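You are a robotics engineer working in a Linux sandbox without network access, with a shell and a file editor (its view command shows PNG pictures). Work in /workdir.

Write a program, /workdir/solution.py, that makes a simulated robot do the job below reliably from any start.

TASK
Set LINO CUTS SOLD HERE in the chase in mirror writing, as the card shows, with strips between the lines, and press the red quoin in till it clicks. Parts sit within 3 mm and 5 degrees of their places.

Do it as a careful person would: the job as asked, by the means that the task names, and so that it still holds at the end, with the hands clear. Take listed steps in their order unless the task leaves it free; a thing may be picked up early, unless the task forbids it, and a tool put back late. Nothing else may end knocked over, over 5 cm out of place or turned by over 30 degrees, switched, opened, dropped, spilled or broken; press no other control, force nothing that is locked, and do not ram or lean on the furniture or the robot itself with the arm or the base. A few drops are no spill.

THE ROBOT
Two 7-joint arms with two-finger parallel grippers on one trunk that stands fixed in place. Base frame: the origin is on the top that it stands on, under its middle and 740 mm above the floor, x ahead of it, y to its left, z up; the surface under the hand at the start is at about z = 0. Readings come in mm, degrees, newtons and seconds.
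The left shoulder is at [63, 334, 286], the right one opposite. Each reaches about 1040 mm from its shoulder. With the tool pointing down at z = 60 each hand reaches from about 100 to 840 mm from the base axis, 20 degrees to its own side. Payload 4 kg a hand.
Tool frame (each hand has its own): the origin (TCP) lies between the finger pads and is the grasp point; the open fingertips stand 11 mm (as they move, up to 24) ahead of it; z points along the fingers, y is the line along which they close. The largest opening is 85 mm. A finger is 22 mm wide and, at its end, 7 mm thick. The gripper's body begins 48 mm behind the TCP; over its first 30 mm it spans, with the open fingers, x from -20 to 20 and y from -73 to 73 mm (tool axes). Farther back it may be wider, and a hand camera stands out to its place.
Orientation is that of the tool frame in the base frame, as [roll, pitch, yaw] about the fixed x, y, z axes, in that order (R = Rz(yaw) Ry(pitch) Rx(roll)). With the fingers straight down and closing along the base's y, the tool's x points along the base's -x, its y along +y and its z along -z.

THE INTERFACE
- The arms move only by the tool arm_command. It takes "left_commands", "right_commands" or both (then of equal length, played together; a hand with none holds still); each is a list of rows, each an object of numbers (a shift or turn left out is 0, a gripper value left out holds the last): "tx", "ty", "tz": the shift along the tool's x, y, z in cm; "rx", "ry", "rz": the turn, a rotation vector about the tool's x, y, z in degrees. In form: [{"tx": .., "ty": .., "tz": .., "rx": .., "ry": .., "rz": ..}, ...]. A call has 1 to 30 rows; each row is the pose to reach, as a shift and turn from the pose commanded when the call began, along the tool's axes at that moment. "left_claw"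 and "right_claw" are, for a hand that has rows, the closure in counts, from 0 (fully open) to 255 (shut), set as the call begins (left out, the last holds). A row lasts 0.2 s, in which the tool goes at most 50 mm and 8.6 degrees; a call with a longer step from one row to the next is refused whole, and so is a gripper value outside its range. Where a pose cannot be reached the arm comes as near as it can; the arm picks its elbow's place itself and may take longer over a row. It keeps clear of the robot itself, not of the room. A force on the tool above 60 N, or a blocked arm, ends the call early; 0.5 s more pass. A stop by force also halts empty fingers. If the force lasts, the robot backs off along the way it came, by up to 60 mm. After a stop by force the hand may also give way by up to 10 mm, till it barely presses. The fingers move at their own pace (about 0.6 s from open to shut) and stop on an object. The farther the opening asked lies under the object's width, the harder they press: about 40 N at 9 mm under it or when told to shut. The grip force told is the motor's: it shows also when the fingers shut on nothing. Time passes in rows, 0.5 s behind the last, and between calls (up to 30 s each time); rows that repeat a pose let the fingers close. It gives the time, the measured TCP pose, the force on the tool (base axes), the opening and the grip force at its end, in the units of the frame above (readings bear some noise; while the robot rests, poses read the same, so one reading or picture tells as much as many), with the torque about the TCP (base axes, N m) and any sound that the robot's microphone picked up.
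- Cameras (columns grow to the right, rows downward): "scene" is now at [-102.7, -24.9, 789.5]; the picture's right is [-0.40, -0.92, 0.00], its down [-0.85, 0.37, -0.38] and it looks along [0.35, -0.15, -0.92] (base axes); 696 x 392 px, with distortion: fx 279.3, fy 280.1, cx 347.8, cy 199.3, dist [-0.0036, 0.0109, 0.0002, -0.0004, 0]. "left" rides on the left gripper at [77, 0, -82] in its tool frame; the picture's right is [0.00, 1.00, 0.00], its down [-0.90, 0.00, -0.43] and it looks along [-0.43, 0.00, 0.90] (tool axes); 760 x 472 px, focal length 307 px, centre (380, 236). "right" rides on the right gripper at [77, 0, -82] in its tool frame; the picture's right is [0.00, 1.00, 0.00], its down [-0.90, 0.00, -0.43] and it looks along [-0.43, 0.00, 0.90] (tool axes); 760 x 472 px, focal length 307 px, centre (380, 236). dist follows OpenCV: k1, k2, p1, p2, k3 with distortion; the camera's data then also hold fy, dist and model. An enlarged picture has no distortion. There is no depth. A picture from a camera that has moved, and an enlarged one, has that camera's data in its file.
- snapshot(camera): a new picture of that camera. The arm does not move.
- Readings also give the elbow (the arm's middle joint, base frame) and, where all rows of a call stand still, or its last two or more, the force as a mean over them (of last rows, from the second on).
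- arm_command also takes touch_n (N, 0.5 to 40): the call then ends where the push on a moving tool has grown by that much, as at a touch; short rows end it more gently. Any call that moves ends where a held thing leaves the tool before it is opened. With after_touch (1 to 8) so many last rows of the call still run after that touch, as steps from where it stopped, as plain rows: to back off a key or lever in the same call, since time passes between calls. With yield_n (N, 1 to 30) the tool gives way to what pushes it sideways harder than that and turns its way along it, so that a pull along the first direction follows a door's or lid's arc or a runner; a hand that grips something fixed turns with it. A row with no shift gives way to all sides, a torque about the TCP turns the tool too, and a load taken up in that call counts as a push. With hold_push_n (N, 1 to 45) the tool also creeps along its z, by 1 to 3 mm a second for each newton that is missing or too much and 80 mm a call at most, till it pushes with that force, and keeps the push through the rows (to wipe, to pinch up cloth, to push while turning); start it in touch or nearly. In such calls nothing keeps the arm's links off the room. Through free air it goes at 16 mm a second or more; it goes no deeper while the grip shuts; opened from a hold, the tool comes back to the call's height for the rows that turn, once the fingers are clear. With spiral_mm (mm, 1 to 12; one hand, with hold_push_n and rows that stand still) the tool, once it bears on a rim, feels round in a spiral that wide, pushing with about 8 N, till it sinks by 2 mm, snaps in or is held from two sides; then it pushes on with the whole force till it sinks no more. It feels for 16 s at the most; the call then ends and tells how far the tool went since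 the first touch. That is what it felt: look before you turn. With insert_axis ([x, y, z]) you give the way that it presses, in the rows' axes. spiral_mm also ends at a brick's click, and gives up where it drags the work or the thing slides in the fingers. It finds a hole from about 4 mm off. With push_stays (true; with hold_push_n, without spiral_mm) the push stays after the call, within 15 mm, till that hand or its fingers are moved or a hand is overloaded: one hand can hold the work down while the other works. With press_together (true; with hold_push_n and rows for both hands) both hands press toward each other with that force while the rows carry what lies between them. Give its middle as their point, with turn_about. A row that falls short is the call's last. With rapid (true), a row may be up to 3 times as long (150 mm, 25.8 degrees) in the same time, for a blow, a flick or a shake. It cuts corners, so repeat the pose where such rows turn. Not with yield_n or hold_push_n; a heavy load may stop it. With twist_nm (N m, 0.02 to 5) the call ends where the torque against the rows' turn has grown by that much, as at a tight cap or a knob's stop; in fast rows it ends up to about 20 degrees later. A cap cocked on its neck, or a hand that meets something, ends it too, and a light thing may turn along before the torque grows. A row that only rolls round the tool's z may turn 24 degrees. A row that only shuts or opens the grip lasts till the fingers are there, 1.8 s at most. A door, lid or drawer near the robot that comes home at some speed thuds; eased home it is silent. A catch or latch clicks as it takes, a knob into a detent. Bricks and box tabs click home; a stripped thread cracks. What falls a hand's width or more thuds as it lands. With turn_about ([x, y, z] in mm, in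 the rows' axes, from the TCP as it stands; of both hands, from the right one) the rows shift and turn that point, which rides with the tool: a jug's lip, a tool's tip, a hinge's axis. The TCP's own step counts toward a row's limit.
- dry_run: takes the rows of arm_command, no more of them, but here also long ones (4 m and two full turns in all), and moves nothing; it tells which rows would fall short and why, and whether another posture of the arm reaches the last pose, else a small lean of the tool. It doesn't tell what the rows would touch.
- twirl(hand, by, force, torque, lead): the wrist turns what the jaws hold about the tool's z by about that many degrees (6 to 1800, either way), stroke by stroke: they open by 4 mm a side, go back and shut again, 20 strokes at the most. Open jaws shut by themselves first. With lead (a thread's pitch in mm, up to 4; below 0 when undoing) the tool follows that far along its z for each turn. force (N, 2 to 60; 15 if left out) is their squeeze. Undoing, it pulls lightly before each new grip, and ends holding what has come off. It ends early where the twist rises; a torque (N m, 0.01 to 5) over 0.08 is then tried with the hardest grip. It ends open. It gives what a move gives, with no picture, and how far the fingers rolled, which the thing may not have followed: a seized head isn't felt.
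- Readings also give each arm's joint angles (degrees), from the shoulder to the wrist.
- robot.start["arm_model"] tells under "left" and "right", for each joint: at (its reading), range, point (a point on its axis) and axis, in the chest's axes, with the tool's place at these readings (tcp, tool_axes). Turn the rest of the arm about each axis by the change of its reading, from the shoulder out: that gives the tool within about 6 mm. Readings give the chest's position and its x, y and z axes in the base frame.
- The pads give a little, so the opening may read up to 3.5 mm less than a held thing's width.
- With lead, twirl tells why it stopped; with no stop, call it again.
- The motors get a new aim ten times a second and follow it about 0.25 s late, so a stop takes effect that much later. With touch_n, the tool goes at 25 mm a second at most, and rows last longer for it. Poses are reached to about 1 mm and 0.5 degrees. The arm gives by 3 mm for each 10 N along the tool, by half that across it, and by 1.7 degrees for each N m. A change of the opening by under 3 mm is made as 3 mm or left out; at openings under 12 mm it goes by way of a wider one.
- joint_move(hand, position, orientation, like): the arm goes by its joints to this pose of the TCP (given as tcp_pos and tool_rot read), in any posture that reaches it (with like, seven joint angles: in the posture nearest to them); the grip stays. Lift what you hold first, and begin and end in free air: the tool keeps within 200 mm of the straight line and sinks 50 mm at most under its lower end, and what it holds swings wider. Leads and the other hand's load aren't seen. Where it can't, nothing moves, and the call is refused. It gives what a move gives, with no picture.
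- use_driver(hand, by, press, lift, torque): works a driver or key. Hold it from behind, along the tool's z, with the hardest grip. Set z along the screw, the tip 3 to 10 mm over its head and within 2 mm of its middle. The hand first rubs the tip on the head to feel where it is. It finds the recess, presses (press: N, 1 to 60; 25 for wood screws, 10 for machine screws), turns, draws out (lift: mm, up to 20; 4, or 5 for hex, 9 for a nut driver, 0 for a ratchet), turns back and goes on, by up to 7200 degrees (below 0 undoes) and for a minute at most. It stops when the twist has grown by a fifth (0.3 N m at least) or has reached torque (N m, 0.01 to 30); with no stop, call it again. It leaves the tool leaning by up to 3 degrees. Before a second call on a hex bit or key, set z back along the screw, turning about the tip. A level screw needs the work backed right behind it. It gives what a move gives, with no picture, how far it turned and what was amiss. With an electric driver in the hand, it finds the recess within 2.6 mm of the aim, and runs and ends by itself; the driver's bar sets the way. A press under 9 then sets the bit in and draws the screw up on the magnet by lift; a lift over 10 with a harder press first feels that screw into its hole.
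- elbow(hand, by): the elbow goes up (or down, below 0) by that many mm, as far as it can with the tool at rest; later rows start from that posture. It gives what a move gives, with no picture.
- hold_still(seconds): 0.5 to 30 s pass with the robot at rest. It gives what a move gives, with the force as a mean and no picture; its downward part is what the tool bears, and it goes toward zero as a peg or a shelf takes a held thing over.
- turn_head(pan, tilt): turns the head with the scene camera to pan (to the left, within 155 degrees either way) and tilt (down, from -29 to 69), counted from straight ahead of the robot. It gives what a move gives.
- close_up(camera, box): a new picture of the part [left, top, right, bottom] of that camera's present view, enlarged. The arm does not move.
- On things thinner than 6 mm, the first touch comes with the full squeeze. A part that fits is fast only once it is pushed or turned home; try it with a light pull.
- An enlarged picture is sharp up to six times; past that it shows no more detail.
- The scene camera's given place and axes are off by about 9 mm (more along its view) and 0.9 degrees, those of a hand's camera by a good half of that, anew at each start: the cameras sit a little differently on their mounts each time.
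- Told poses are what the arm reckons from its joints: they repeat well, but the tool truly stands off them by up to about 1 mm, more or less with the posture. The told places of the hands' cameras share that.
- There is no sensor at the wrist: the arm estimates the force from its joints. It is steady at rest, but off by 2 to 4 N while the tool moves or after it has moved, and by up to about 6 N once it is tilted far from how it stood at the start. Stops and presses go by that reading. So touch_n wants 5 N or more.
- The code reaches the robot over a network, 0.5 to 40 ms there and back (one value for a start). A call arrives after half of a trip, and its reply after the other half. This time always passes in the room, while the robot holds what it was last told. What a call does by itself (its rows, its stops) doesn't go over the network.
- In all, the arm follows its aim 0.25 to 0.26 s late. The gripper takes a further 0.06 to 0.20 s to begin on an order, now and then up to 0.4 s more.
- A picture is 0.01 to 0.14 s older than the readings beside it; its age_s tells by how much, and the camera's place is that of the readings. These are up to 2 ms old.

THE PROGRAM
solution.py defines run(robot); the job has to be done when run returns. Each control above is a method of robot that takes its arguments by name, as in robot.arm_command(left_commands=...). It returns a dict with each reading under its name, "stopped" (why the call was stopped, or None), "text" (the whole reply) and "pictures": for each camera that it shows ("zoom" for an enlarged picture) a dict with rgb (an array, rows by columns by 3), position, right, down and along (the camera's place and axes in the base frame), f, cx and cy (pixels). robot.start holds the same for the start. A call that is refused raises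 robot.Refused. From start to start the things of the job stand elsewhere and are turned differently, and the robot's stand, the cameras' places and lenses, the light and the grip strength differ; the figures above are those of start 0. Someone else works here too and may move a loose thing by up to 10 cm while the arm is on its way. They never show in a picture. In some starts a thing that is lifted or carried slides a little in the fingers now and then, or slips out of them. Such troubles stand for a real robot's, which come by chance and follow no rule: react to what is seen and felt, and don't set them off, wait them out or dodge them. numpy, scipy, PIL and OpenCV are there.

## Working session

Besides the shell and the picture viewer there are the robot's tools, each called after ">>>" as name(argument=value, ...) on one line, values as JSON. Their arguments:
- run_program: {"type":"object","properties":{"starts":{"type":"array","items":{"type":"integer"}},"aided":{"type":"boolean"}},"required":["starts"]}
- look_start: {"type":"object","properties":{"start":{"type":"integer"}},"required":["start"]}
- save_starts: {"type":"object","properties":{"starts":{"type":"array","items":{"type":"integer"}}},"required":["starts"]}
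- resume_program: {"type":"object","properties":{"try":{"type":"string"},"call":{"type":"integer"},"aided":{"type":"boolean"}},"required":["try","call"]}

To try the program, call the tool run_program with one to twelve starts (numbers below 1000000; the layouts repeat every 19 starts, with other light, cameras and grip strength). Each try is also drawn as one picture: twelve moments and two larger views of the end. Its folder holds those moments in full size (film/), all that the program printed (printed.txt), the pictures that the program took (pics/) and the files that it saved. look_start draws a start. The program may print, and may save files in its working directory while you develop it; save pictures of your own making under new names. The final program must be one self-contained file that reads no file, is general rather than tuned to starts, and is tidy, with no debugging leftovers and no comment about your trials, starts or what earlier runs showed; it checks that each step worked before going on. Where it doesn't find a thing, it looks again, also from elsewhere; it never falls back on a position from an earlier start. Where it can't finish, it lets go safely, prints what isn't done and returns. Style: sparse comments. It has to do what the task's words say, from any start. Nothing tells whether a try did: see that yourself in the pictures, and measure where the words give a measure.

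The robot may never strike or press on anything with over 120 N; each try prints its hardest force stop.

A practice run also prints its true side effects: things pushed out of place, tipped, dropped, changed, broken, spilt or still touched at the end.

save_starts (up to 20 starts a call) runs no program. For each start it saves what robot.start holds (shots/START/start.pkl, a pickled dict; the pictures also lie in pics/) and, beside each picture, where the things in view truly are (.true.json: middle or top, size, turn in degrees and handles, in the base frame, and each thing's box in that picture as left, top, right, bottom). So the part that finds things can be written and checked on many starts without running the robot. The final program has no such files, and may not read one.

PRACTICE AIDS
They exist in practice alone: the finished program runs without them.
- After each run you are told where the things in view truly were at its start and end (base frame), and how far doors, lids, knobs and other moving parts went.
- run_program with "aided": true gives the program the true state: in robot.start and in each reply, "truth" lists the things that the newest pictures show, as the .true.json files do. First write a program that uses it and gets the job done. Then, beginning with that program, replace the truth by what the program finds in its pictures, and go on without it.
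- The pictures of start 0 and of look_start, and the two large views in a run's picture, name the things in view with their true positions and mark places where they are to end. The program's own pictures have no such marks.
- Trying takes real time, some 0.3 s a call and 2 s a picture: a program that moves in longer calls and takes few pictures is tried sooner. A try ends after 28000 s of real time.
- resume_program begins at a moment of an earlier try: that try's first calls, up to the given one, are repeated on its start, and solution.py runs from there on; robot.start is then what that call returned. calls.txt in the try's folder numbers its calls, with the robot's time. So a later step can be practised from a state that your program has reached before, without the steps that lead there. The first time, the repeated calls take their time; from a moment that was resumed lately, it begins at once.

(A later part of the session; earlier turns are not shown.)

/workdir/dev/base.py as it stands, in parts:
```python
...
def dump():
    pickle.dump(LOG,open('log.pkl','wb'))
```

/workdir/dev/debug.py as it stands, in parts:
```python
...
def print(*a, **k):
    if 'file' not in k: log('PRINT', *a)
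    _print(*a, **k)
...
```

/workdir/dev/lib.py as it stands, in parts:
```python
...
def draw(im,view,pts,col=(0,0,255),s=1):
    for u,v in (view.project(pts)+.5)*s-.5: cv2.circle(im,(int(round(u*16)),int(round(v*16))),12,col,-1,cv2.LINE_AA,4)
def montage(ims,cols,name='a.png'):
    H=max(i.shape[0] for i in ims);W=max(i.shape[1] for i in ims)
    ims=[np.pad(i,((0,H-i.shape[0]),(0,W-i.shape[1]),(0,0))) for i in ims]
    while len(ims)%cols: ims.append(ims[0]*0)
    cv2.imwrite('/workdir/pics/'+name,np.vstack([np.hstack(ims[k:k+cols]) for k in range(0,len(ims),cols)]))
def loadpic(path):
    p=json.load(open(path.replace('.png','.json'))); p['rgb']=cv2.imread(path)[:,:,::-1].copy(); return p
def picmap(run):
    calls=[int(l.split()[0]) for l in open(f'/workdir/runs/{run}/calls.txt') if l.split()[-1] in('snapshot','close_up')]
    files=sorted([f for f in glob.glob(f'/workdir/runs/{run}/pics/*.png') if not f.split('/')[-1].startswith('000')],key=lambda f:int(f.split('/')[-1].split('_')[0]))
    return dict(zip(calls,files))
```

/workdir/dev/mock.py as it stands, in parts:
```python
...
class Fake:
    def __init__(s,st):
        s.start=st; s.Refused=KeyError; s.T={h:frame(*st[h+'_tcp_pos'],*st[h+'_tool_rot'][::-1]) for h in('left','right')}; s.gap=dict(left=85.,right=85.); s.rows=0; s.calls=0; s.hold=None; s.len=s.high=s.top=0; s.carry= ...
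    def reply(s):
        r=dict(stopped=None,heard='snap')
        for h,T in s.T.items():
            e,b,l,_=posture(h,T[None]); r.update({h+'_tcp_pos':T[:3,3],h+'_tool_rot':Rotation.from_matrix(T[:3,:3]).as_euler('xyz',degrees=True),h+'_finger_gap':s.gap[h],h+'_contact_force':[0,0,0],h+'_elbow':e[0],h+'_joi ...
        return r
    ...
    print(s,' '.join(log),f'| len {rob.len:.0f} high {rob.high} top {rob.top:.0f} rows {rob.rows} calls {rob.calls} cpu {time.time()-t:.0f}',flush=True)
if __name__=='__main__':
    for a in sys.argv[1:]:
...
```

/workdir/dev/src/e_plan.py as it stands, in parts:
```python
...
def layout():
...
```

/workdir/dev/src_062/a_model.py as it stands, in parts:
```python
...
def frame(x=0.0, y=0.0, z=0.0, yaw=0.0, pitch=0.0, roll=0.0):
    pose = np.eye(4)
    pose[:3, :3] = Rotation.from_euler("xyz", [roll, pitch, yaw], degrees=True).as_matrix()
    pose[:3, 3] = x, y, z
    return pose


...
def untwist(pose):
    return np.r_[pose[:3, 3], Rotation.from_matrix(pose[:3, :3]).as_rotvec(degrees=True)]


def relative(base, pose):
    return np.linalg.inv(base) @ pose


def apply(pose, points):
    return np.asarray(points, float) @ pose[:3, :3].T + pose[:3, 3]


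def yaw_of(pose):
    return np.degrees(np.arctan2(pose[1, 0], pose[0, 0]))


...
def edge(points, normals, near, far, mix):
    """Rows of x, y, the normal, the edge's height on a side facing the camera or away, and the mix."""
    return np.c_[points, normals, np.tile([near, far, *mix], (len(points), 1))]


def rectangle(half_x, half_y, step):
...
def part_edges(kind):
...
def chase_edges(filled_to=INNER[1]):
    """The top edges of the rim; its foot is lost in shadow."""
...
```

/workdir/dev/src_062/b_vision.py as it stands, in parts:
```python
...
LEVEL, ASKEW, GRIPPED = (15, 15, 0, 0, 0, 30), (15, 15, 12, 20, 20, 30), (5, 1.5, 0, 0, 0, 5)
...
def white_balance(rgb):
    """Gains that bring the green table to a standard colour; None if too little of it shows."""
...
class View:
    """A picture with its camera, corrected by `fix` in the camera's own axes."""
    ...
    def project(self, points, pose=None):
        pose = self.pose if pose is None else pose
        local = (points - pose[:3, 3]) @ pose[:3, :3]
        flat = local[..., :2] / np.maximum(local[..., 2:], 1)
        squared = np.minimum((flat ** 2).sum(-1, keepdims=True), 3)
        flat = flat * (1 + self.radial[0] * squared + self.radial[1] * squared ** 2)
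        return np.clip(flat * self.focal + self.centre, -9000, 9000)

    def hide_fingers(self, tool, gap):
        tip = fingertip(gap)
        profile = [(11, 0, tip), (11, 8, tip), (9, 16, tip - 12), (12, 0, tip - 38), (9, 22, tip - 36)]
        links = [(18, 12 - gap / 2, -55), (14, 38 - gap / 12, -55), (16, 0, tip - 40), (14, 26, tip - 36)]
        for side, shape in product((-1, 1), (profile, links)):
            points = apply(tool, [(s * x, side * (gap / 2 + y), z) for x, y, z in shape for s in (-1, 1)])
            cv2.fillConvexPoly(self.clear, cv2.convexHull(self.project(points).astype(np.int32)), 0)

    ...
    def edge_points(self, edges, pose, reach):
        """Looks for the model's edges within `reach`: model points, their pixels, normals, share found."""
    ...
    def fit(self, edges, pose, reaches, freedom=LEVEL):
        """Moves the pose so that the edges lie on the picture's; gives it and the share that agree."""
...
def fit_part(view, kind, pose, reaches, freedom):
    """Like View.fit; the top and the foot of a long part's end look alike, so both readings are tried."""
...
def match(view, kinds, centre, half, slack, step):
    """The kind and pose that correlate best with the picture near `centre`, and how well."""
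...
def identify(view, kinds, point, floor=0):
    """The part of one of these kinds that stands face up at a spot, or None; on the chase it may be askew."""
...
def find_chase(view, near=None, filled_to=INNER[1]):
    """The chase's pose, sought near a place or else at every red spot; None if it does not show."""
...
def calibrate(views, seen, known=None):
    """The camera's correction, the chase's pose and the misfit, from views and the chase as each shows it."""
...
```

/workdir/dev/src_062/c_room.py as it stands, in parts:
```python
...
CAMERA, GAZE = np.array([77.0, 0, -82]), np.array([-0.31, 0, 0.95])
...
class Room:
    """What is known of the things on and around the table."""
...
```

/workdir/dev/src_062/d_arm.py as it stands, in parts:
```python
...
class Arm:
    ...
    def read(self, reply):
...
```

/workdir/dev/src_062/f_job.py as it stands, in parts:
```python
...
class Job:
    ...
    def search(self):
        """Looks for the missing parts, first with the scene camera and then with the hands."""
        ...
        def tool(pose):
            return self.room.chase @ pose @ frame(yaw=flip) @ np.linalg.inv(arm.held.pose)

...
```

```bash
cd /workdir && sed -n 1,167p dev/src/b_vision.py; sed -n 235,396p dev/src/b_vision.py; sed -n 465,500p dev/src/b_vision.py
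```

```text
# ---------------------------------------------------------------- vision

# How far a fitted pose may shift and turn.
LEVEL, ASKEW, GRIPPED = (15, 15, 0, 0, 0, 30), (15, 15, 12, 20, 20, 30), (5, 1.5, 0, 0, 0, 5)
UNCALIBRATED, TILTING = (50, 50, 10, 1, 1, 30), (15, 15, 2, 1, 1, 30)


def white_balance(rgb):
    """Gains that bring the green table to a standard colour; None if too little of it shows."""
    pixels = cv2.blur(rgb, (3, 3))[::3, ::3].reshape(-1, 3).astype(np.float32)
    red, green, blue = np.log(pixels.T + 4)
    greenness = (green - (red + blue) / 2) * (abs(red - blue) < 0.5) * (green > 3.6)
    most = np.percentile(greenness, 92)
    if most < 0.1:
        return None
    return np.float32([135, 160, 128]) / np.median(pixels[greenness > most - 0.07], axis=0)


def colours(rgb):
    """Soft masks of the colours that matter."""
    red, green, blue = np.moveaxis(rgb + 4, -1, 0)
    a, b = np.log(red / green), np.log(blue / green)
    table = np.minimum(ramp(-a, 0.05, 0.11), ramp(-b, 0.06, 0.14))
    warm, hue = ramp(a - b, 0.22, 0.4) * (1 - table), (green - blue) / np.maximum(red - blue, 1)
    grey, yellow, crimson = 1 - table - warm, ramp(hue, 0.42, 0.5), ramp(-hue, -0.24, -0.16)
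    return dict(table=table, wood=warm * yellow, strip=warm * (1 - yellow - crimson), quoin=warm * crimson,
                grey=grey, dark=grey * ramp(-green, -175, -145), paper=grey * ramp(green, 105, 145),
                glare=grey * ramp(green, 130, 160) * ramp(a - b, 0.07, 0.14), bright=(red - 0.6 * blue) / 160,
                black=table * ramp(-green, -75, -50))


class View:
    """A picture with its camera, corrected by `fix` in the camera's own axes."""

    def __init__(self, picture, fix, gains, room):
        self.rgb, self.room = picture["rgb"].astype(np.float32) * gains, room
        # What is overexposed bleeds over its edges, which shifts them and makes them less true.
        self.burnt = np.float32(ramp(np.float32(picture["rgb"]), 238, 252).sum(2))
        self.bleed = np.interp(gains[1], (0.72, 0.84), (1.5, 1))
        self.told = frame(*picture["position"])
        self.told[:3, :3] = np.column_stack([picture[axis] for axis in ("right", "down", "along")])
        self.pose = self.told @ twist(fix)
        self.focal = np.array([picture["f"], picture.get("fy", picture["f"])])
        self.centre = np.array([picture["cx"], picture["cy"]]) - 0.5
        self.radial = picture.get("dist", (0, 0))[:2]
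        self.clear = np.zeros(self.rgb.shape[:2], np.float32)
        self.clear[2:-2, 2:-2] = 1

    def project(self, points, pose=None):
        pose = self.pose if pose is None else pose
        local = (points - pose[:3, 3]) @ pose[:3, :3]
        flat = local[..., :2] / np.maximum(local[..., 2:], 1)
        squared = np.minimum((flat ** 2).sum(-1, keepdims=True), 3)
        flat = flat * (1 + self.radial[0] * squared + self.radial[1] * squared ** 2)
        return np.clip(flat * self.focal + self.centre, -9000, 9000)

    def hide_fingers(self, tool, gap):
        tip = fingertip(gap)
        profile = [(11, 0, tip), (11, 8, tip), (9, 16, tip - 12), (12, 0, tip - 38), (9, 22, tip - 36)]
        links = [(18, 12 - gap / 2, -55), (14, 38 - gap / 12, -55), (16, 0, tip - 40), (14, 26, tip - 36)]
        for side, shape in product((-1, 1), (profile, links)):
            points = apply(tool, [(s * x, side * (gap / 2 + y), z) for x, y, z in shape for s in (-1, 1)])
            cv2.fillConvexPoly(self.clear, cv2.convexHull(self.project(points).astype(np.int32)), 0)

    def shows(self, points):
        return sample(self.clear, self.project(np.atleast_2d(points))) > 0.99

    def unscreened(self, points, screens):
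        """Whether the lines of sight through these points miss all these boxes."""
        free, eye = np.ones(points.shape[:-1], bool), self.pose[:3, 3]
        for inverse, low, high, margin in screens:
            start, rays = apply(inverse, eye), (points - eye) @ inverse[:3, :3].T + 1e-9
            lengths = np.sort([(low - start - margin) / rays, (high - start + margin) / rays], axis=0)
            enter, leave = lengths[0].max(-1), lengths[1].min(-1)
            free &= (enter > leave) | (leave < 0) | (enter * (eye[2] - points[..., 2]) > eye[2])
        return free

    def share(self, colour, points):
        """How much of a colour these points show; none if most of them are hidden."""
        seen = self.shows(points)
        return colours(sample(self.rgb, self.project(points)))[colour][seen].mean() if seen.mean() > 0.3 else 0.0

    def at_height(self, points, height):
        """Where the lines of sight through these points have this height."""
        rays = self.pose[:3, 3] - points
        return points + rays * (height - points[..., 2:]) / rays[..., 2:]

    def grain(self, point):
        """Millimetres to a pixel at this point."""
        return max((point - self.pose[:3, 3]) @ self.pose[:3, 2], 1) / self.focal[0]

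    def from_above(self, centre, cells, step, screens=()):
        """Colour masks of the level plane through `centre`; rows run along y, columns along x."""
        ticks = [np.arange(-n, n + 1) * step for n in np.broadcast_to(cells, 2)]
        x, y = np.meshgrid(*ticks)
        points = np.dstack([x, y, 0 * x]) + centre
        pixels = self.project(points)
        soft = cv2.GaussianBlur(self.rgb, (0, 0), float(np.clip(0.35 * step / self.grain(centre), 0.5, 4)))
        seen = sample(self.clear, pixels) * self.unscreened(points, screens)
        masks = {name: mask * seen for name, mask in colours(sample(soft, pixels)).items()}
        return dict(masks, seen=seen, points=points)

    def edge_points(self, edges, pose, reach):
        """Looks for the model's edges within `reach`: model points, their pixels, normals, share found."""
        normals = np.c_[edges[:, 2:4], np.zeros(len(edges))]
        eye = relative(pose, self.pose)[:2, 3]
        facing = ((eye - edges[:, :2]) * edges[:, 2:4]).sum(1) > 0
        model = np.c_[edges[:, :2], np.where(facing, edges[:, 4], edges[:, 5])]
        usable = np.isfinite(model[:, 2])
        model, normals, mix, power = model[usable], normals[usable], edges[usable, 6:9], edges[usable, 9, None, None]
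        pixels = self.project(apply(pose, model))
        tangent = unit(self.project(apply(pose, model + np.cross(normals, [0, 0, 1]))) - pixels)
        across = tangent[:, ::-1] * [1, -1]
        scale = ((self.project(apply(pose, model + normals)) - pixels) * across).sum(1)
        across, span = across * np.sign(scale)[:, None], np.maximum(abs(scale) * reach, 1.5 * self.bleed)
        steps = np.arange(-2 * int(span.max(initial=0).clip(0, 60)) - 10, 0) / 2
        steps = np.r_[steps, 0, -steps[::-1]]
        line = pixels[:, None] + steps[:, None] * across[:, None]
        within = abs(steps) <= span[:, None]
        visible = ((sample(self.clear, line) > 0.99) | ~within).all(1)
        profile = sum(sample(self.rgb, line + k * tangent[:, None]) for k in (-1.5, -0.5, 0.5, 1.5)) / 4
        contrast, slope = (gaussian_filter1d(np.einsum("nsc,nc->ns", values, mix), 2.2, axis=1, order=1)
                           for values in (profile, profile ** power))
        best, rows = np.where(within, slope, -np.inf).argmax(1), np.arange(len(model))
        before, peak, after = (slope[rows, np.clip(best + k, 0, len(steps) - 1)] for k in (-1, 0, 1))
        found = visible & (peak >= before) & (peak >= after) & (contrast[rows, best] > 0.7)
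        offset = steps[best] + 0.25 * (before - after) / np.minimum(before - 2 * peak + after, -1e-6)
        pixels = pixels + offset[:, None] * across
        pixels += 0.45 * across * np.diff(sample(self.burnt, pixels[:, None] + [[-2.5], [2.5]] * across[:, None]))
        return model[found], pixels[found], across[found], visible

    def fit(self, edges, pose, reaches, freedom=LEVEL):
        """Moves the pose so that the edges lie on the picture's; gives it and the share that agree."""
        freedom, change = np.array(freedom, float), np.zeros(6)
        grain = self.grain(pose[:3, 3])
        noise = self.bleed * max(0.35, 0.08 / grain)
        for reach in reaches:
            model, pixels, across, visible = self.edge_points(edges, pose @ twist(change), reach)
            if len(model) < 15:
                return pose, 0.0

            def misfit(vector):
                return ((self.project(apply(pose @ twist(vector), model)) - pixels) * across).sum(1)

            for spread in np.maximum(np.array([1, 0.5, 0.25, 0.1]) * reach / grain, 2 * noise):
                errors = misfit(change)
                jacobian = np.column_stack([(misfit(change + 0.01 * axis) - errors) / 0.01 for axis in np.eye(6)])
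                weights = 0.1 / noise ** 2 / (1 + (errors / spread) ** 2) ** 2
                stiffness = 1 / np.maximum(freedom, 1e-5) ** 2
                normal = jacobian.T @ (weights[:, None] * jacobian) + np.diag(stiffness)
                change = change - np.linalg.solve(normal, jacobian.T @ (weights * errors) + stiffness * change)
        agree = (abs(misfit(change)) < self.bleed * max(0.9, 0.45 / grain)).sum()
        return pose @ twist(change), agree / max(visible.sum(), 0.4 * len(visible))


def fit_part(view, kind, pose, reaches, freedom):
    """Like View.fit; the top and the foot of a long part's end look alike, so both readings are tried."""
    edges = part_edges(kind)
    pose, share = view.fit(edges, pose, reaches, freedom)
    if kind in WIDTH:
        return pose, share
    fits = [view.fit(edges, pose @ frame(x=shift), (1.2, reaches[-1]), freedom) for shift in (0, -1.6, 1.6, -3.2, 3.2)]
    return max(fits, key=lambda fit: fit[1])




def identify(view, kinds, point, floor=0):
    """The part of one of these kinds that stands face up at a spot, or None; on the chase it may be askew."""
    if kinds == ("quoin",):
        _, share, pose, kind = lyings([view], kinds, point, (floor,))[0]
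        likely, reaches = share > 0.35 and slant(pose) < 45, (4, 2, 1.2)
    else:
        height, window = (7, (66, 48, 3.0)) if "strip" in kinds else (21.5, (21, 13.5, 1.5))
        reaches = (7, 4, 2, 1.2) if "strip" in kinds else (2.5, 1.5, 1)
        kind, pose, score = match(view, kinds, np.r_[point[:2], floor + height], *window)
        likely, pose = score > (0.3 if floor else 0.55), frame(z=floor) @ pose
    if not likely:
        return None
    poses = [pose @ frame(yaw=yaw) for yaw in (range(0, 180, 30) if kind == "O" else [0])]
    fits = [fit_part(view, kind, pose, reaches, LEVEL) for pose in poses]
    fits += [fit_part(view, kind, pose, (4, *reaches), ASKEW) for pose in poses if floor]
    pose, share = max(fits, key=lambda fit: fit[1] + 0.1 * (abs(fit[0][2, 3] - floor) < 1e-3))
    x, y, z = SIZE[kind]
    whole = view.shows(apply(pose, [(i * x / 2, j * y / 3, z) for i, j in product((-1, 1), repeat=2)]))
    part = Part(kind, pose)
    if share < 0.55 or whole.sum() < 3 or any(other.distance(part.middle()) < 0 for other in view.room.set_parts()):
        return None
    return part


def silhouette(kind, pose, eye, centre, cells, step):
    """A part as it shows on the level plane through `centre`: body as 1, letter or knob as 2, unsure as 3."""
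    def pixels(points):
        rays = apply(pose, points) - eye
        flat = eye + rays * (centre[2] - eye[2]) / rays[:, 2:]
        return np.round(16 * ((flat - centre)[:, :2] / step + cells)).astype(np.int32)

    picture = np.zeros((2 * cells + 1,) * 2, np.uint8)
    body = cv2.convexHull(pixels(corners(SIZE[kind])))
    cv2.fillConvexPoly(picture, body, 1, shift=4)
    if kind == "quoin":
        knob = np.maximum(corners(KNOB), (-np.inf, -np.inf, SIZE[kind][2]))
        cv2.fillConvexPoly(picture, cv2.convexHull(pixels(knob)), 2, shift=4)
    if kind in WIDTH:
        lines = [pixels(np.c_[line, [BODY + 1] * len(line)]) for line in strokes(kind)]
        for value in (3, 2):
            cv2.polylines(picture, lines, False, value, round(value / step), shift=4)
    if apply(np.linalg.inv(pose), eye)[2] < SIZE[kind][2]:
        cv2.fillConvexPoly(picture, body, 1, shift=4)
    return picture


def cover(views, kind, poses, slack, step):
    """Of these poses, shifted by up to `slack`, the one that explains most colour: that area, its share, the pose."""
    centre, room = Part(kind, poses[0]).middle(), views[0].room
    screens = room.screens([part for part in room.alike(kind) if kind != "quoin" and part.stands_on_table()])
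    cells, shifts = round((36 if kind in WIDTH else 70) / step), round(slack / step)
    scores, areas = np.zeros((len(poses), 2 * shifts + 1, 2 * shifts + 1)), np.full(len(poses), 1e-6)
    for view in views:
        masks, eye = view.from_above(centre, cells + shifts, step, screens), view.pose[:3, 3]
        glare, black = (masks[name] * (kind in WIDTH) for name in ("glare", "black"))
        layers = np.array([masks[colour_of(kind)] + glare, masks["grey"] + black - glare])
        evidence = np.float32(2 * layers - masks["seen"])
        if kind == "quoin":
            # Red counts for less where the chase's own mark shows.
            bed = apply(np.linalg.inv(room.chase), view.at_height(masks["points"], BED))
            evidence[0, box_distance(bed, (-INNER[0], -INNER[1], 0), (INNER[0], MARK, RIM)) < 2] *= 0.5
        elif kind in WIDTH:
            # The stances of a block differ in little but where its letter shows.
            evidence[1] *= 2
        cell = (step * eye[2] / (eye[2] - centre[2])) ** 2
        for index, pose in enumerate(poses):
            picture = silhouette(kind, pose, eye, centre, cells, step)
            areas[index] += cell * np.count_nonzero(picture)
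            for value, layer in enumerate(evidence, 1):
                scores[index] += cell * cv2.matchTemplate(layer, np.float32(picture == value), cv2.TM_CCORR)
    index, row, column = np.unravel_index(scores.argmax(), scores.shape)
    shift = frame((column - shifts) * step, (row - shifts) * step)
    return scores.max(), scores.max() / areas[index], shift @ poses[index]


def cover_near(views, part, slack, changes=None):
    """Like cover, over small changes of a part's pose about its middle: turns on the spot, unless others are given."""
    pivot = frame(*part.middle())
    changes = changes or [frame(yaw=yaw) for yaw in range(-12, 13, 2)]
    return cover(views, part.kind, [pivot @ change @ relative(pivot, part.pose) for change in changes], slack, 1.0)


def lyings(views, kinds, point, floors):
    """Like cover, for each of these kinds in every stance and on every floor, best first; the kind is told last."""
    results = []
    for kind, floor in product(kinds, floors):
        place = views[0].at_height(point, floor + 12)
        for lying in stances(kind):
            poses = [frame(*place[:2], floor, yaw) @ lying for yaw in range(0, 360, 10)]
            rough = cover(views, kind, poses, 18 if kind in WIDTH else 48, 2.0)[2]
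            results.append((*cover_near(views, Part(kind, rough), 4), kind))
    return sorted(results, key=lambda result: -result[0])


def locate(views, kinds, point):
    """The part that views from several sides show at a point, however it lies or leans; or None."""
    floors = views[0].room.floors(point)
    results = lyings(views, kinds, point, floors)[:4]
    for _, _, pose, kind in results[:4 if len(floors) > 1 else 1]:
        for size in (14, 14, 7, 7, 3, 3):
            changes = [twist(size * np.array([0, 0, z / 4, *turn])) for z, *turn in product((0, -1, 1), repeat=4)]
            area, share, pose = cover_near(views, Part(kind, pose), 4, changes)
        results.append((area / 1.05, share, pose, kind))
    _, share, pose, kind = max(results, key=lambda result: result[0])
    return Part(kind, pose) if share > 0.4 else None


def find_again(view, part):
    """Brings a part's pose up to date; whether the view shows it near where it was."""
    if not view.room.lies_level(part):
        # One view tells less than the survey did, so it only counts where the part has clearly moved.
        _, share, pose = cover_near([view], part, 14)
        part.pose = pose if share > 0.6 and apart(pose, part.pose) > 5 else part.pose
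        return share > 0.25
    if part.stands_on_table():
        seen = identify(view, kinds_of(colour_of(part.kind)), part.middle())
    else:
        seen = identify(view, (part.kind,), part.middle(), BED)
    if seen is None:
        pose, share = view.fit(part_edges(part.kind), part.pose, (2.5, 1.5, 1))
        seen = Part(part.kind, pose) if share > 0.7 else None
    if seen is None or seen.kind != part.kind:
        return False
    turned = part.kind in SYMMETRIC and relative(part.pose, seen.pose)[0, 0] < 0
    part.pose = seen.pose @ frame(yaw=180 * turned)
    return True


def sits_at(view, kind, place):
    """Whether the view shows such a part seated at this place in the chase."""
    def band(colour, half, y, z):
        return view.share(colour, apply(place, [(x, y, z) for x in np.linspace(-half, half, 41)])) > 0.6

    if kind == "strip":
        return band("strip", 40, 0, 12) and any(band("grey", 40, -10.5, z) for z in (0, 12))
    if kind == "quoin":
        # Its place is marked in red, so it is known by its bright knob.
        return all(band("paper", 18, y, KNOB[2]) for y in (-2.5, 2.5))
    fits = [view.fit(letter_edges(kind), place @ frame(y=-back), (3, 2, 1.2), (5, 5, 0, 0, 0, 3)) for back in (0, 4)]
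    pose, share = max(fits, key=lambda fit: fit[1])
    x, y, _, _, _, yaw = abs(untwist(relative(place, pose)))
    return share > 0.5 and x < 2.6 and y < 2.4 and yaw < (8 if kind in "COS" else 4.5)


def find_chase(view, near=None, filled_to=INNER[1]):
    """The chase's pose, sought near a place or else at every red spot; None if it does not show."""
    if near is None:
        masks = view.from_above(np.array([450.0, 0, 6]), (130, 170), 5.0)
        density = cv2.GaussianBlur(masks["quoin"], (0, 0), 3) * cv2.blur(masks["dark"], (15, 15))
        places = masks["points"][(density == maximum_filter(density, 25)) & (density > 0.04)]
    else:
        places = [near[:3, 3]]
    matches = [match(view, ("chase",), np.r_[place[:2], 12], 150, 126, 6.0) for place in places]
    _, pose, score = max(matches, key=lambda found: found[2], default=(None, None, 0))
    if score < 0.5:
        return None
    pose, share = view.fit(chase_edges(filled_to), pose, (9, 9, 5, 3, 1.5), UNCALIBRATED)
    return frame(*view.at_height(pose[:3, 3], 0), yaw_of(pose)) if share > 0.45 else None




def calibrate(views, seen, known=None):
    """The camera's correction, the chase's pose and the misfit, from views and the chase as each shows it."""
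    edges, chase = chase_edges(), seen[0] if known is None else known
    unknown, spread = np.zeros(9), np.r_[[4] * 3, [0.7] * 3, [50 if known is None else 1e-3] * 3]

    def chase_at(values):
        return chase @ frame(values[6], values[7], 0, values[8])

    poses = [view.fit(edges, pose, (9, 9, 5, 3, 1.5), UNCALIBRATED)[0] for view, pose in zip(views, seen)]
    for reach in (2, 2, 1.2):
        found = [view.edge_points(edges, pose, reach)[:3] for view, pose in zip(views, poses)]

        def misfit(values):
            errors = []
            for view, (model, pixels, across) in zip(views, found):
                expected = view.project(apply(chase_at(values), model), view.told @ twist(values[:6]))
                errors.append(((expected - pixels) * across).sum(1) * view.grain(chase[:3, 3]))
            return np.concatenate(errors)

        def cost(values):
            errors = misfit(values)
            return np.r_[errors / np.sqrt(1 + abs(errors) / 0.3), values / spread]

        unknown = least_squares(cost, unknown, x_scale=spread).x
        for view in views:
            view.pose = view.told @ twist(unknown[:6])
        poses = [view.fit(edges, chase_at(unknown), (3, 1.5))[0] for view in views]
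    return unknown[:6], chase_at(unknown), np.percentile(abs(misfit(unknown)), 75)
```

```bash
cd /workdir && cat dev/res369.py; cat dev/res227.py; cat runs/063_start528/pics/722_zoom.json; ls runs/063_start528/pics/*.png | sed 's/.*\///' | sort -n | head -70 | tr '\n' ' '
```

```text
def _bearings(self):
    r = self.room
    self.left.camera.fix = np.array([-3.64, 6.12, -3.94, 0.1, 0.25, 0.21]); self.right.camera.fix = np.array([0.18, -2.94, 2.48, -0.2, 0.19, -0.34])
    self.scene.fix = np.array([-7.7, -8.17, -1.43, -0.05, 0.01, 0.92]); self.left.calibrated = self.right.calibrated = True
    r.chase = frame(284, -137.8, 0, -88.6); r.boards = dict(sheet=frame(499, -63, 0, -97.5), card=frame(490, -490, 0, -91)); r.wall = frame(755, 0, 0, -90)
    r.done = self.slots[:1]; r.doubt = DOUBT; r.outline = table_outline(self.scene.look())
    for a in self.arms: a.parked = True
    self.active = self.right
    self.take_stock()
Job.get_bearings = _bearings
_finish = Job.finish
def _fin(self, arm, slot, setback):
    _finish(self, arm, slot, setback); raise Lost('enough')
Job.finish = _fin
def _bearings(self):
    r = self.room
    self.left.camera.fix = np.array([-6., -1.49, -4.61, -0.61, 0.14, 0.18]); self.right.camera.fix = np.array([0.08, 0.69, -4.25, -0.14, -0.2, 0.05])
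    self.scene.fix = np.array([0.68, 1.14, -1.92, 0.45, -0.12, 0.57]); self.left.calibrated = self.right.calibrated = True
    r.chase = frame(286.7, -50.4, 0, -54.3); r.boards = dict(sheet=frame(473, 71, 0, -47), card=frame(659, -175, 0, -46)); r.wall = frame(427.5, 427.5, 0, -45)
    r.done = self.slots[:19]; r.doubt = DOUBT; r.outline = table_outline(self.scene.look())
    for a in self.arms: a.parked = True
    self.active = self.right
    self.take_stock()
Job.get_bearings = _bearings
{"position": [185.1, -180.2, 170.0], "right": [-0.9999, 0.0149, 0.0039], "down": [0.0151, 0.9031, 0.4293], "along": [0.0029, 0.4293, -0.9032], "f": 490.9, "cx": 384.0, "cy": 169.6, "age_s": 0.055}000_left.png 000_right.png 000_scene.png 002_scene.png 013_scene.png 014_scene.png 015_zoom.png 022_left.png 024_left.png 027_left.png 030_left.png 034_left.png 041_right.png 044_right.png 046_right.png 050_right.png 054_right.png 059_zoom.png 061_scene.png 063_scene.png 064_scene.png 065_zoom.png 070_left.png 072_left.png 075_left.png 078_left.png 082_left.png 088_right.png 091_right.png 094_right.png 098_right.png 100_right.png 105_zoom.png 106_scene.png 107_scene.png 108_zoom.png 109_zoom.png 110_zoom.png 111_zoom.png 112_zoom.png 113_zoom.png 114_zoom.png 115_zoom.png 116_scene.png 119_left.png 120_zoom.png 123_left.png 125_left.png 130_right.png 132_right.png 153_right.png 176_right.png 184_right.png 185_zoom.png 199_right.png 203_zoom.png 207_right.png 208_zoom.png 213_right.png 222_left.png 227_zoom.png 232_left.png 233_zoom.png 239_left.png 241_left.png 245_zoom.png 248_left.png 249_zoom.png 255_left.png 261_right.png 
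```

```bash
cd /workdir && cat > dev/t120.py <<'EOF'
exec(open('/workdir/dev/lib.py').read())
P='/workdir/runs/063_start528/pics/'
chase=frame(292,-111,0,-88)@frame(y=-16.3)
def V(n,fix=np.zeros(6),gains=None,gap=85):
    p=loadpic(P+n+'.png'); g=white_balance(p['rgb']) if gains is None else gains
    v=View(p,fix,g,Room()); v.g=g
    m=frame(*CAMERA); m[:3,:3]=np.array([(0,1,0),(-0.903,0,-0.429),(-0.429,0,0.903)]).T
    v.tool=v.told@np.linalg.inv(m); v.hide_fingers(v.tool,gap); return v
vs=[V(f'{n:03d}_left') for n in (70,72,75,78,82)]
seen=[find_chase(v,chase) for v in vs]
fix,ch,mis=calibrate(vs,seen); print(fix,ch[:3,3],yaw_of(ch),mis)
v=V('714_left',fix,gap=36); v.room.chase=ch; g=v.g
pt=v.tool[:3,3]*[1,1,0]; q=identify(v,('quoin',),pt+[0,0,12]); print('table',q.pose[:3,3],yaw_of(q.pose),'tool',v.tool[:3,3], relative(v.tool,q.pose)[:3,3])
z=V('718_zoom',fix,g,12); print('tool at grip',z.tool[:3,3], relative(z.tool,q.pose)[:3,3])
e=part_edges('quoin')
pose,share=z.fit(e,q.pose,(3,2,1,.6),GRIPPED); print('first',untwist(relative(q.pose,pose)),share)
for s in (0,-1.6,1.6,-3.2,3.2):
    p2,s2=z.fit(e,pose@frame(x=s),(1.2,.6),GRIPPED); print(s,untwist(relative(q.pose,p2)),round(s2,2))
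pose,share=fit_part(z,'quoin',q.pose,(3,2,1,.6),GRIPPED); seenp=relative(z.pose,pose)
w=V('721_left',fix,gap=12); c,sh=w.fit(chase_edges(-72),ch,(6,3)); c,sh=w.fit(chase_edges(-72),c,(2,1.2),(5,5,.3,.3,.3,3)); print('chase',untwist(relative(ch,c)),sh)
y=V('722_zoom',fix,w.g,12); print('tool hover',y.tool[:3,3],relative(c,y.tool)[:3,3])
base=y.pose@seenp
for slide in range(8):
    p2,s2=y.fit(e,frame(z=-slide)@base,(0.7,0.6),(0.05,0.2,1,0,0.3,0.3)); print(slide,untwist(relative(base,p2)),round(s2,2))
print('in chase',relative(c,base)[:3,3])
ims=[]
for view,p in ((z,pose),(y,base)):
    im=cv2.resize(np.uint8(np.clip(view.rgb[:,:,::-1],0,255)),None,fx=2,fy=2,interpolation=cv2.INTER_CUBIC)
    pts=np.vstack([np.c_[rectangle(50,11,2)[0],[12]*len(rectangle(50,11,2)[0])],np.c_[rectangle(22,6,2)[0],[30]*len(rectangle(22,6,2)[0])]])
    draw(im,view,apply(p,pts),(0,255,255),2); ims.append(im[:,500:1100])
montage(ims,2)
k=V('771_left',fix,gap=85); k.room.chase=c
c2,sh=k.fit(chase_edges(-72),c,(6,3,2,1.2)); print('chase after',untwist(relative(c,c2)),sh)
slot=layout()[-1]
for x,pitch,zz in ((0,0,0),(4,-6,5),(8,-6,5),(4,6,5)):
    p2,s2=fit_part(k,'quoin',c2@slot.pose@frame(x,0,zz,pitch=pitch),(4,2,1.2),ASKEW); print(untwist(relative(c2@slot.pose,p2)),round(s2,2))
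EOF
python3 dev/t120.py
```

```text
[-0.46 -0.41  1.68 -0.26  0.39  0.21] [ 273.46 -103.61    0.  ] -90.55351138787611 0.26128291445663104
table [ 276.43 -250.3     0.  ] 59.92469854532914 tool [ 275.39 -248.11   87.83] [ 1.77 -2.02 87.79]
tool at grip [ 276.16 -250.58   46.83] [-0.41 -0.42 46.81]
first [-0.35 -0.02  0.    0.    0.   -0.04] 0.6153846153846154
0 [-0.35 -0.02  0.    0.    0.   -0.04] 0.62
-1.6 [-2.58 -0.06  0.    0.    0.   -0.11] 0.62
1.6 [ 0.52 -0.13  0.    0.    0.   -0.21] 0.57
-3.2 [-2.58 -0.06  0.    0.    0.   -0.1 ] 0.62
3.2 [ 1.83 -0.03  0.    0.    0.   -0.06] 0.63
chase [1.86 0.23 0.4  0.12 0.5  0.01] 0.8571428571428571
tool hover [ 185.93 -103.16   87.99] [ -2.24 -87.58  87.76]
0 [-0.    0.04  0.62 -0.    0.04 -0.01] 0.62
1 [ 0.02  0.03 -0.78 -0.    0.62 -0.05] 0.78
2 [ 0.02  0.03 -0.87 -0.    0.54 -0.05] 0.78
3 [ 0.01  0.02 -1.05 -0.    0.33 -0.02] 0.75
4 [-0.    0.01 -4.   -0.   -0.   -0.  ] 0.0
5 [-0.    0.02 -5.   -0.   -0.   -0.  ] 0.0
6 [-0.    0.02 -6.   -0.   -0.   -0.  ] 0.0
7 [-0.03 -0.29 -8.53  0.   -0.24  0.5 ] 0.54
in chase [ -4.07 -87.39  40.91]
chase after [0.77 0.25 0.   0.   0.   0.3 ] 0.8195121951219512
[ 6.39  0.22  7.55 -0.66 -8.12 -0.42] 1.0
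[ 6.39  0.22  7.55 -0.66 -8.12 -0.42] 1.0
[ 6.39  0.22  7.55 -0.66 -8.12 -0.42] 1.0
[ 6.3   0.14  8.04 -1.15 -7.68 -0.47] 0.83
```

View /workdir/pics/a.png

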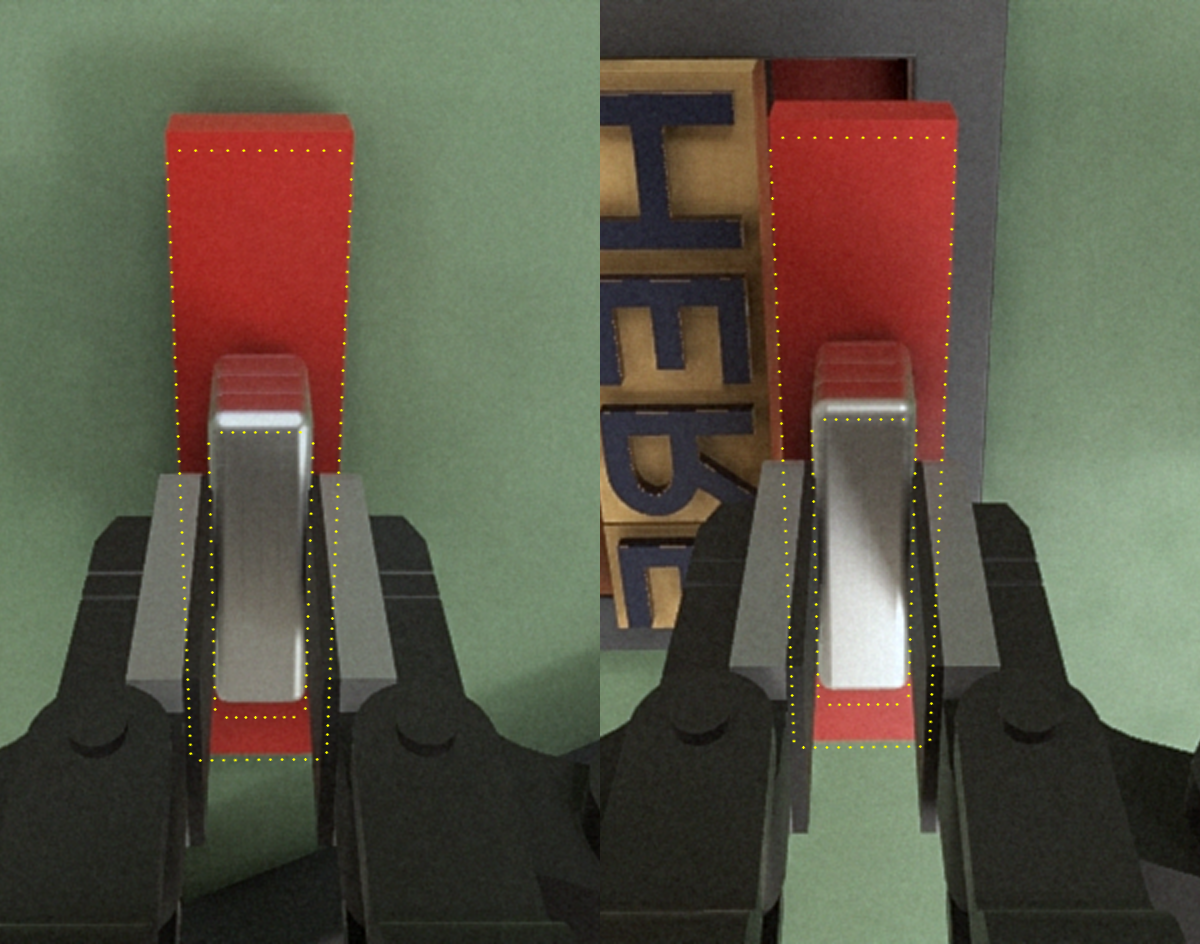

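>>> save_starts(starts=[528])

```text
shots/528: start.pkl, pics/000_scene.true.json, pics/000_right.true.json, pics/000_left.true.json
```

```bash
cd /workdir && cmp solution.py runs/063_start528/solution.py && echo same-as-tested; stat -c '%y %n' runs/063_start5*/printed.txt | sort | sed -n '1p;$p'; grep -A14 "place quoin" runs/061_start500/log.txt | cut -c1-210
```

```text
same-as-tested
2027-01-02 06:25:00.996132785 +0000 runs/063_start532/printed.txt
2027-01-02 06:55:34.568199800 +0000 runs/063_start528/printed.txt
[514 896s] place quoin
[515 897s]   HELD first quoin [-1.01 -0.82  0.   -0.    0.   -0.46] [0.39]
[516 898s]     r 5  [359.9, -206.6, 89.9] [-179.9, -0.2, -109.9] F [1.6, 1.5, -4.0] gap 11.9 q [  48   26   34  128  -26   33 -105] 
[517 900s]     elbow [  39   24   22  127  -17   31 -114] [359.9, -206.8, 89.9] 
[518 903s]     r 16  [258.3, -22.5, 89.6] [179.8, -0.4, 3.5] F [0.4, 0.1, -3.2] gap 11.9 q [ 50  28 -10 119   9  34 -63] 
[519 906s]     r 16  [225.4, 109.9, 89.5] [179.9, 0.3, 99.6] F [-0.6, 0.8, -3.1] gap 11.9 q [ 47  43 -36  98  32  50   3] 
[520 908s]     elbow [70 37  1 99  0 45 30] [225.1, 110.1, 89.7] 
[522 910s]   HELD later quoin [-0.18  0.14  0.73  0.07 -0.07  0.02] [0.91, 0.77, 0.82, 0.62, 0.62, 0.2, 0.2, 0.0]
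[523 911s]     r 3  [225.1, 105.9, 79.2] [179.9, 0.3, 100.1] F [0.6, 1.4, -1.8] gap 11.9 q [ 69  37   0 100   0  43  31] 
[524 921s]     r 17 {'touch_n': 12} [227.5, 106.0, 56.8] [180.0, -0.1, 100.1] F [-1.8, 0.9, 0.2] gap 11.9 q [ 69  40   0 101   0  39  31] 
[525 923s]     r 3 {'right_claw': 196} [228.6, 106.3, 56.8] [180.0, -0.2, 100.1] F [-1.6, 0.2, 0.7] gap 19.2 q [ 68  40   0 101   0  39  31] 
[526 923s]     r 2  [228.4, 106.4, 66.6] [180.0, -0.2, 100.1] F [0.4, 2.1, -1.0] gap 19.2 q [ 68  38   0 101   0  40  31] 
[527 924s]     r 6 {'right_claw': 255} [227.3, 107.3, 76.6] [180.0, -0.2, 100.1] F [0.2, 0.5, -2.1] gap 0.0 q [ 69  38   0 100   0  42  31] 
[528 927s]     r 12 {'touch_n': 6} [227.7, 107.6, 60.5] [180.0, -0.2, 100.1] F [0.0, 1.4, 1.6] gap 0.0 q [ 68  39   0 101   0  40  31] {'stopped': "stopped in row 12 (right hand): the force on the tool changed 
[529 934s]     r 12 {'hold_push_n': 18, 'insert_axis': [-0.003490651415223732, -1.218643241873707e-16, 0.9999939076577905]} [227.2, 107.7, 59.4] [180.0, -0.1, 100.1] F [-1.3, -3.0, 17.4] gap 0.0 q [ 69  40   0 
```

```bash
cd /workdir && cat > dev/t121.py <<'EOF'
exec(open('/workdir/dev/lib.py').read())
import re,os
def nums(s): return np.array([float(x) for x in re.findall(r'-?\d+\.?\d*(?:e-?\d+)?',s)])
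out=[]
for run in sorted(glob.glob('/workdir/runs/0[3-6]*')):
    name=run.split('/')[-1]
    if not os.path.exists(run+'/log.txt') or not os.path.exists(run+'/poses.pkl') or 'start' not in name: continue
    L=open(run+'/log.txt').read().splitlines()
    fix={}
    for l in L:
        m=re.search(r'calibrate_hand (left|right)',l)
        if m: side=m.group(1)
        m=re.search(r'calibrate_hand -> \[(.*?)\]',l)
        if m: fix[side]=nums(m.group(1))
    if not fix: continue
    try: pm=picmap(name); poses=pickle.load(open(run+'/poses.pkl','rb'))
    except Exception as e: continue
    if len(pm)!=len(poses): continue
    for i,l in enumerate(L):
        m=re.search(r'\] place (quoin|strip)',l)
        if not m or i+1>=len(L) or 'HELD first' not in L[i+1]: continue
        n=int(re.match(r'\[(\d+)',L[i+1]).group(1))
        ap=[k for k in L[:i] if 'approach -> True' in k][-1]; na=int(re.match(r'\[(\d+)',ap).group(1))
        pose=nums(ap.split('True')[1])[:4]
        if n not in poses or pose[2]>1: continue
        side=poses[n][1]['camera']
        if side not in fix: continue
        nw=max(k for k in poses if k<=na and poses[k][0]=='snapshot')
        touch=[k for k in L[i:i+40] if "'touch_n': 6" in k and 'stopped' in k]
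        out.append(dict(run=name,kind=m.group(1),side=side,fix=fix[side],pose=frame(*pose),pic=pm[n],wide=pm[nw],reply=poses[n][2],wreply=poses[nw][2],logged=L[i+1],touch=touch[0] if touch else ''))
pickle.dump(out,open('/workdir/dev/held.pkl','wb'))
print(Counter(o['kind'] for o in out))
z=np.array([nums(o['touch'].split('}')[1])[2] for o in out if o['kind']=='quoin' and o['touch']]); print('first touch z',np.percentile(z,[0,5,25,50,75,95,100]))
x=np.array([nums(o['logged'].split('quoin')[1])[0] for o in out if o['kind']=='quoin']); print(np.histogram(x,np.arange(-5,5.1,.5)))
x=np.array([nums(o['logged'].split('strip')[1])[0] for o in out if o['kind']=='strip']); print(np.histogram(x,np.arange(-5,5.1,.5)))
EOF
python3 dev/t121.py; nproc
```

```text
2Traceback (most recent call last):
  File "/workdir/dev/t121.py", line 30, in <module>
    out.append(dict(run=name,kind=m.group(1),side=side,fix=fix[side],pose=frame(*pose),pic=pm[n],wide=pm[nw],reply=poses[n][2],wreply=poses[nw][2],logged=L[i+1],touch=touch[0] if touch else ''))
                                                                                           ~~^^^
KeyError: 183
```

```bash
cd /workdir && sed -i 's/if len(pm)!=len(poses): continue/if set(pm)!=set(poses): continue/' dev/t121.py && python3 dev/t121.py; df -h /workdir | tail -1
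```

```text
Counter({'strip': 360, 'quoin': 120})
first touch z [60.5  60.96 61.2  61.3  61.4  61.77 62.1 ]
(array([ 0,  0,  0,  0,  0,  0,  4,  1,  5, 42, 48, 13,  4,  3,  0,  0,  0,  0,  0,  0]), array([-5. , -4.5, -4. , -3.5, -3. , -2.5, -2. , -1.5, -1. , -0.5,  0. ,  0.5,  1. ,  1.5,  2. ,  2.5,  3. ,  3.5,  4. ,  4.5,  5. ]))
(array([  0,   0,   0,   0,   1,   0,   1,   3,  11, 174, 156,  13,   1,   0,   0,   0,   0,   0,   0,   0]), array([-5. , -4.5, -4. , -3.5, -3. , -2.5, -2. , -1.5, -1. , -0.5,  0. ,  0.5,  1. ,  1.5,  2. ,  2.5,  3. ,  3.5,  4. ,  4.5,  5. ]))
/dev/vda        252G   14G   68G  18% /
```

```bash
cd /workdir && cat > dev/t122.py <<'EOF'
exec(open('/workdir/dev/lib.py').read())
D=pickle.load(open('/workdir/dev/held.pkl','rb'))
def mk(path,reply,side,fix,gains=None):
    p=loadpic(path); g=white_balance(p['rgb']) if gains is None else gains
    g=np.ones(3,np.float32) if g is None else g
    tool=frame(*reply[side+'_tcp_pos'],*reply[side+'_tool_rot'][::-1])
    v=View(dict(p,position=apply(tool,CAMERA)),fix,g,Room()); v.hide_fingers(tool,reply[side+'_finger_gap']); v.g=g; v.tool=tool
    return v
def views(o):
    w=mk(o['wide'],o['wreply'],o['side'],o['fix']); return w,mk(o['pic'],o['reply'],o['side'],o['fix'],w.g)
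ONTO_RED=(1,-1.2,0,1.5)
if __name__=='__main__':
    rows=[]
    for o in D:
        if o['kind']!='quoin': continue
        w,z=views(o)
        pts,nor=rectangle(22,4.5,1.5); ends=nor[:,0]!=0
        kn=edge(pts[ends],nor[ends],np.nan,30,ONTO_RED)
        r=[]
        for v in (w,z):
            model,pix,across,vis=v.edge_points(kn,o['pose'],3.5)
            if len(model)<3: r+=[np.nan,np.nan,0]; continue
            p0=v.project(apply(o['pose'],model)); p1=v.project(apply(o['pose'],model*[23/22,1,1]))
            d=((pix-p0)*across).sum(1)/((p1-p0)*across).sum(1)
            r+=[np.median(d),np.std(d),len(d)]
        rows.append(r); print(o['run'],np.array(r),o['logged'].split('quoin')[1][:8])
    rows=np.array(rows); print(np.nanpercentile(rows,[0,5,25,50,75,95,100],axis=0))
EOF
python3 dev/t122.py | tail -50
```

```text
Traceback (most recent call last):
  File "/workdir/dev/t122.py", line 16, in <module>
    w,z=views(o)
        ~~~~~^^^
  File "/workdir/dev/t122.py", line 10, in views
    w=mk(o['wide'],o['wreply'],o['side'],o['fix']); return w,mk(o['pic'],o['reply'],o['side'],o['fix'],w.g)
  File "/workdir/dev/t122.py", line 6, in mk
    tool=frame(*reply[side+'_tcp_pos'],*reply[side+'_tool_rot'][::-1])
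                ~~~~~^^^^^^^^^^^^^^^^^
KeyError: 'right_tcp_pos'
```

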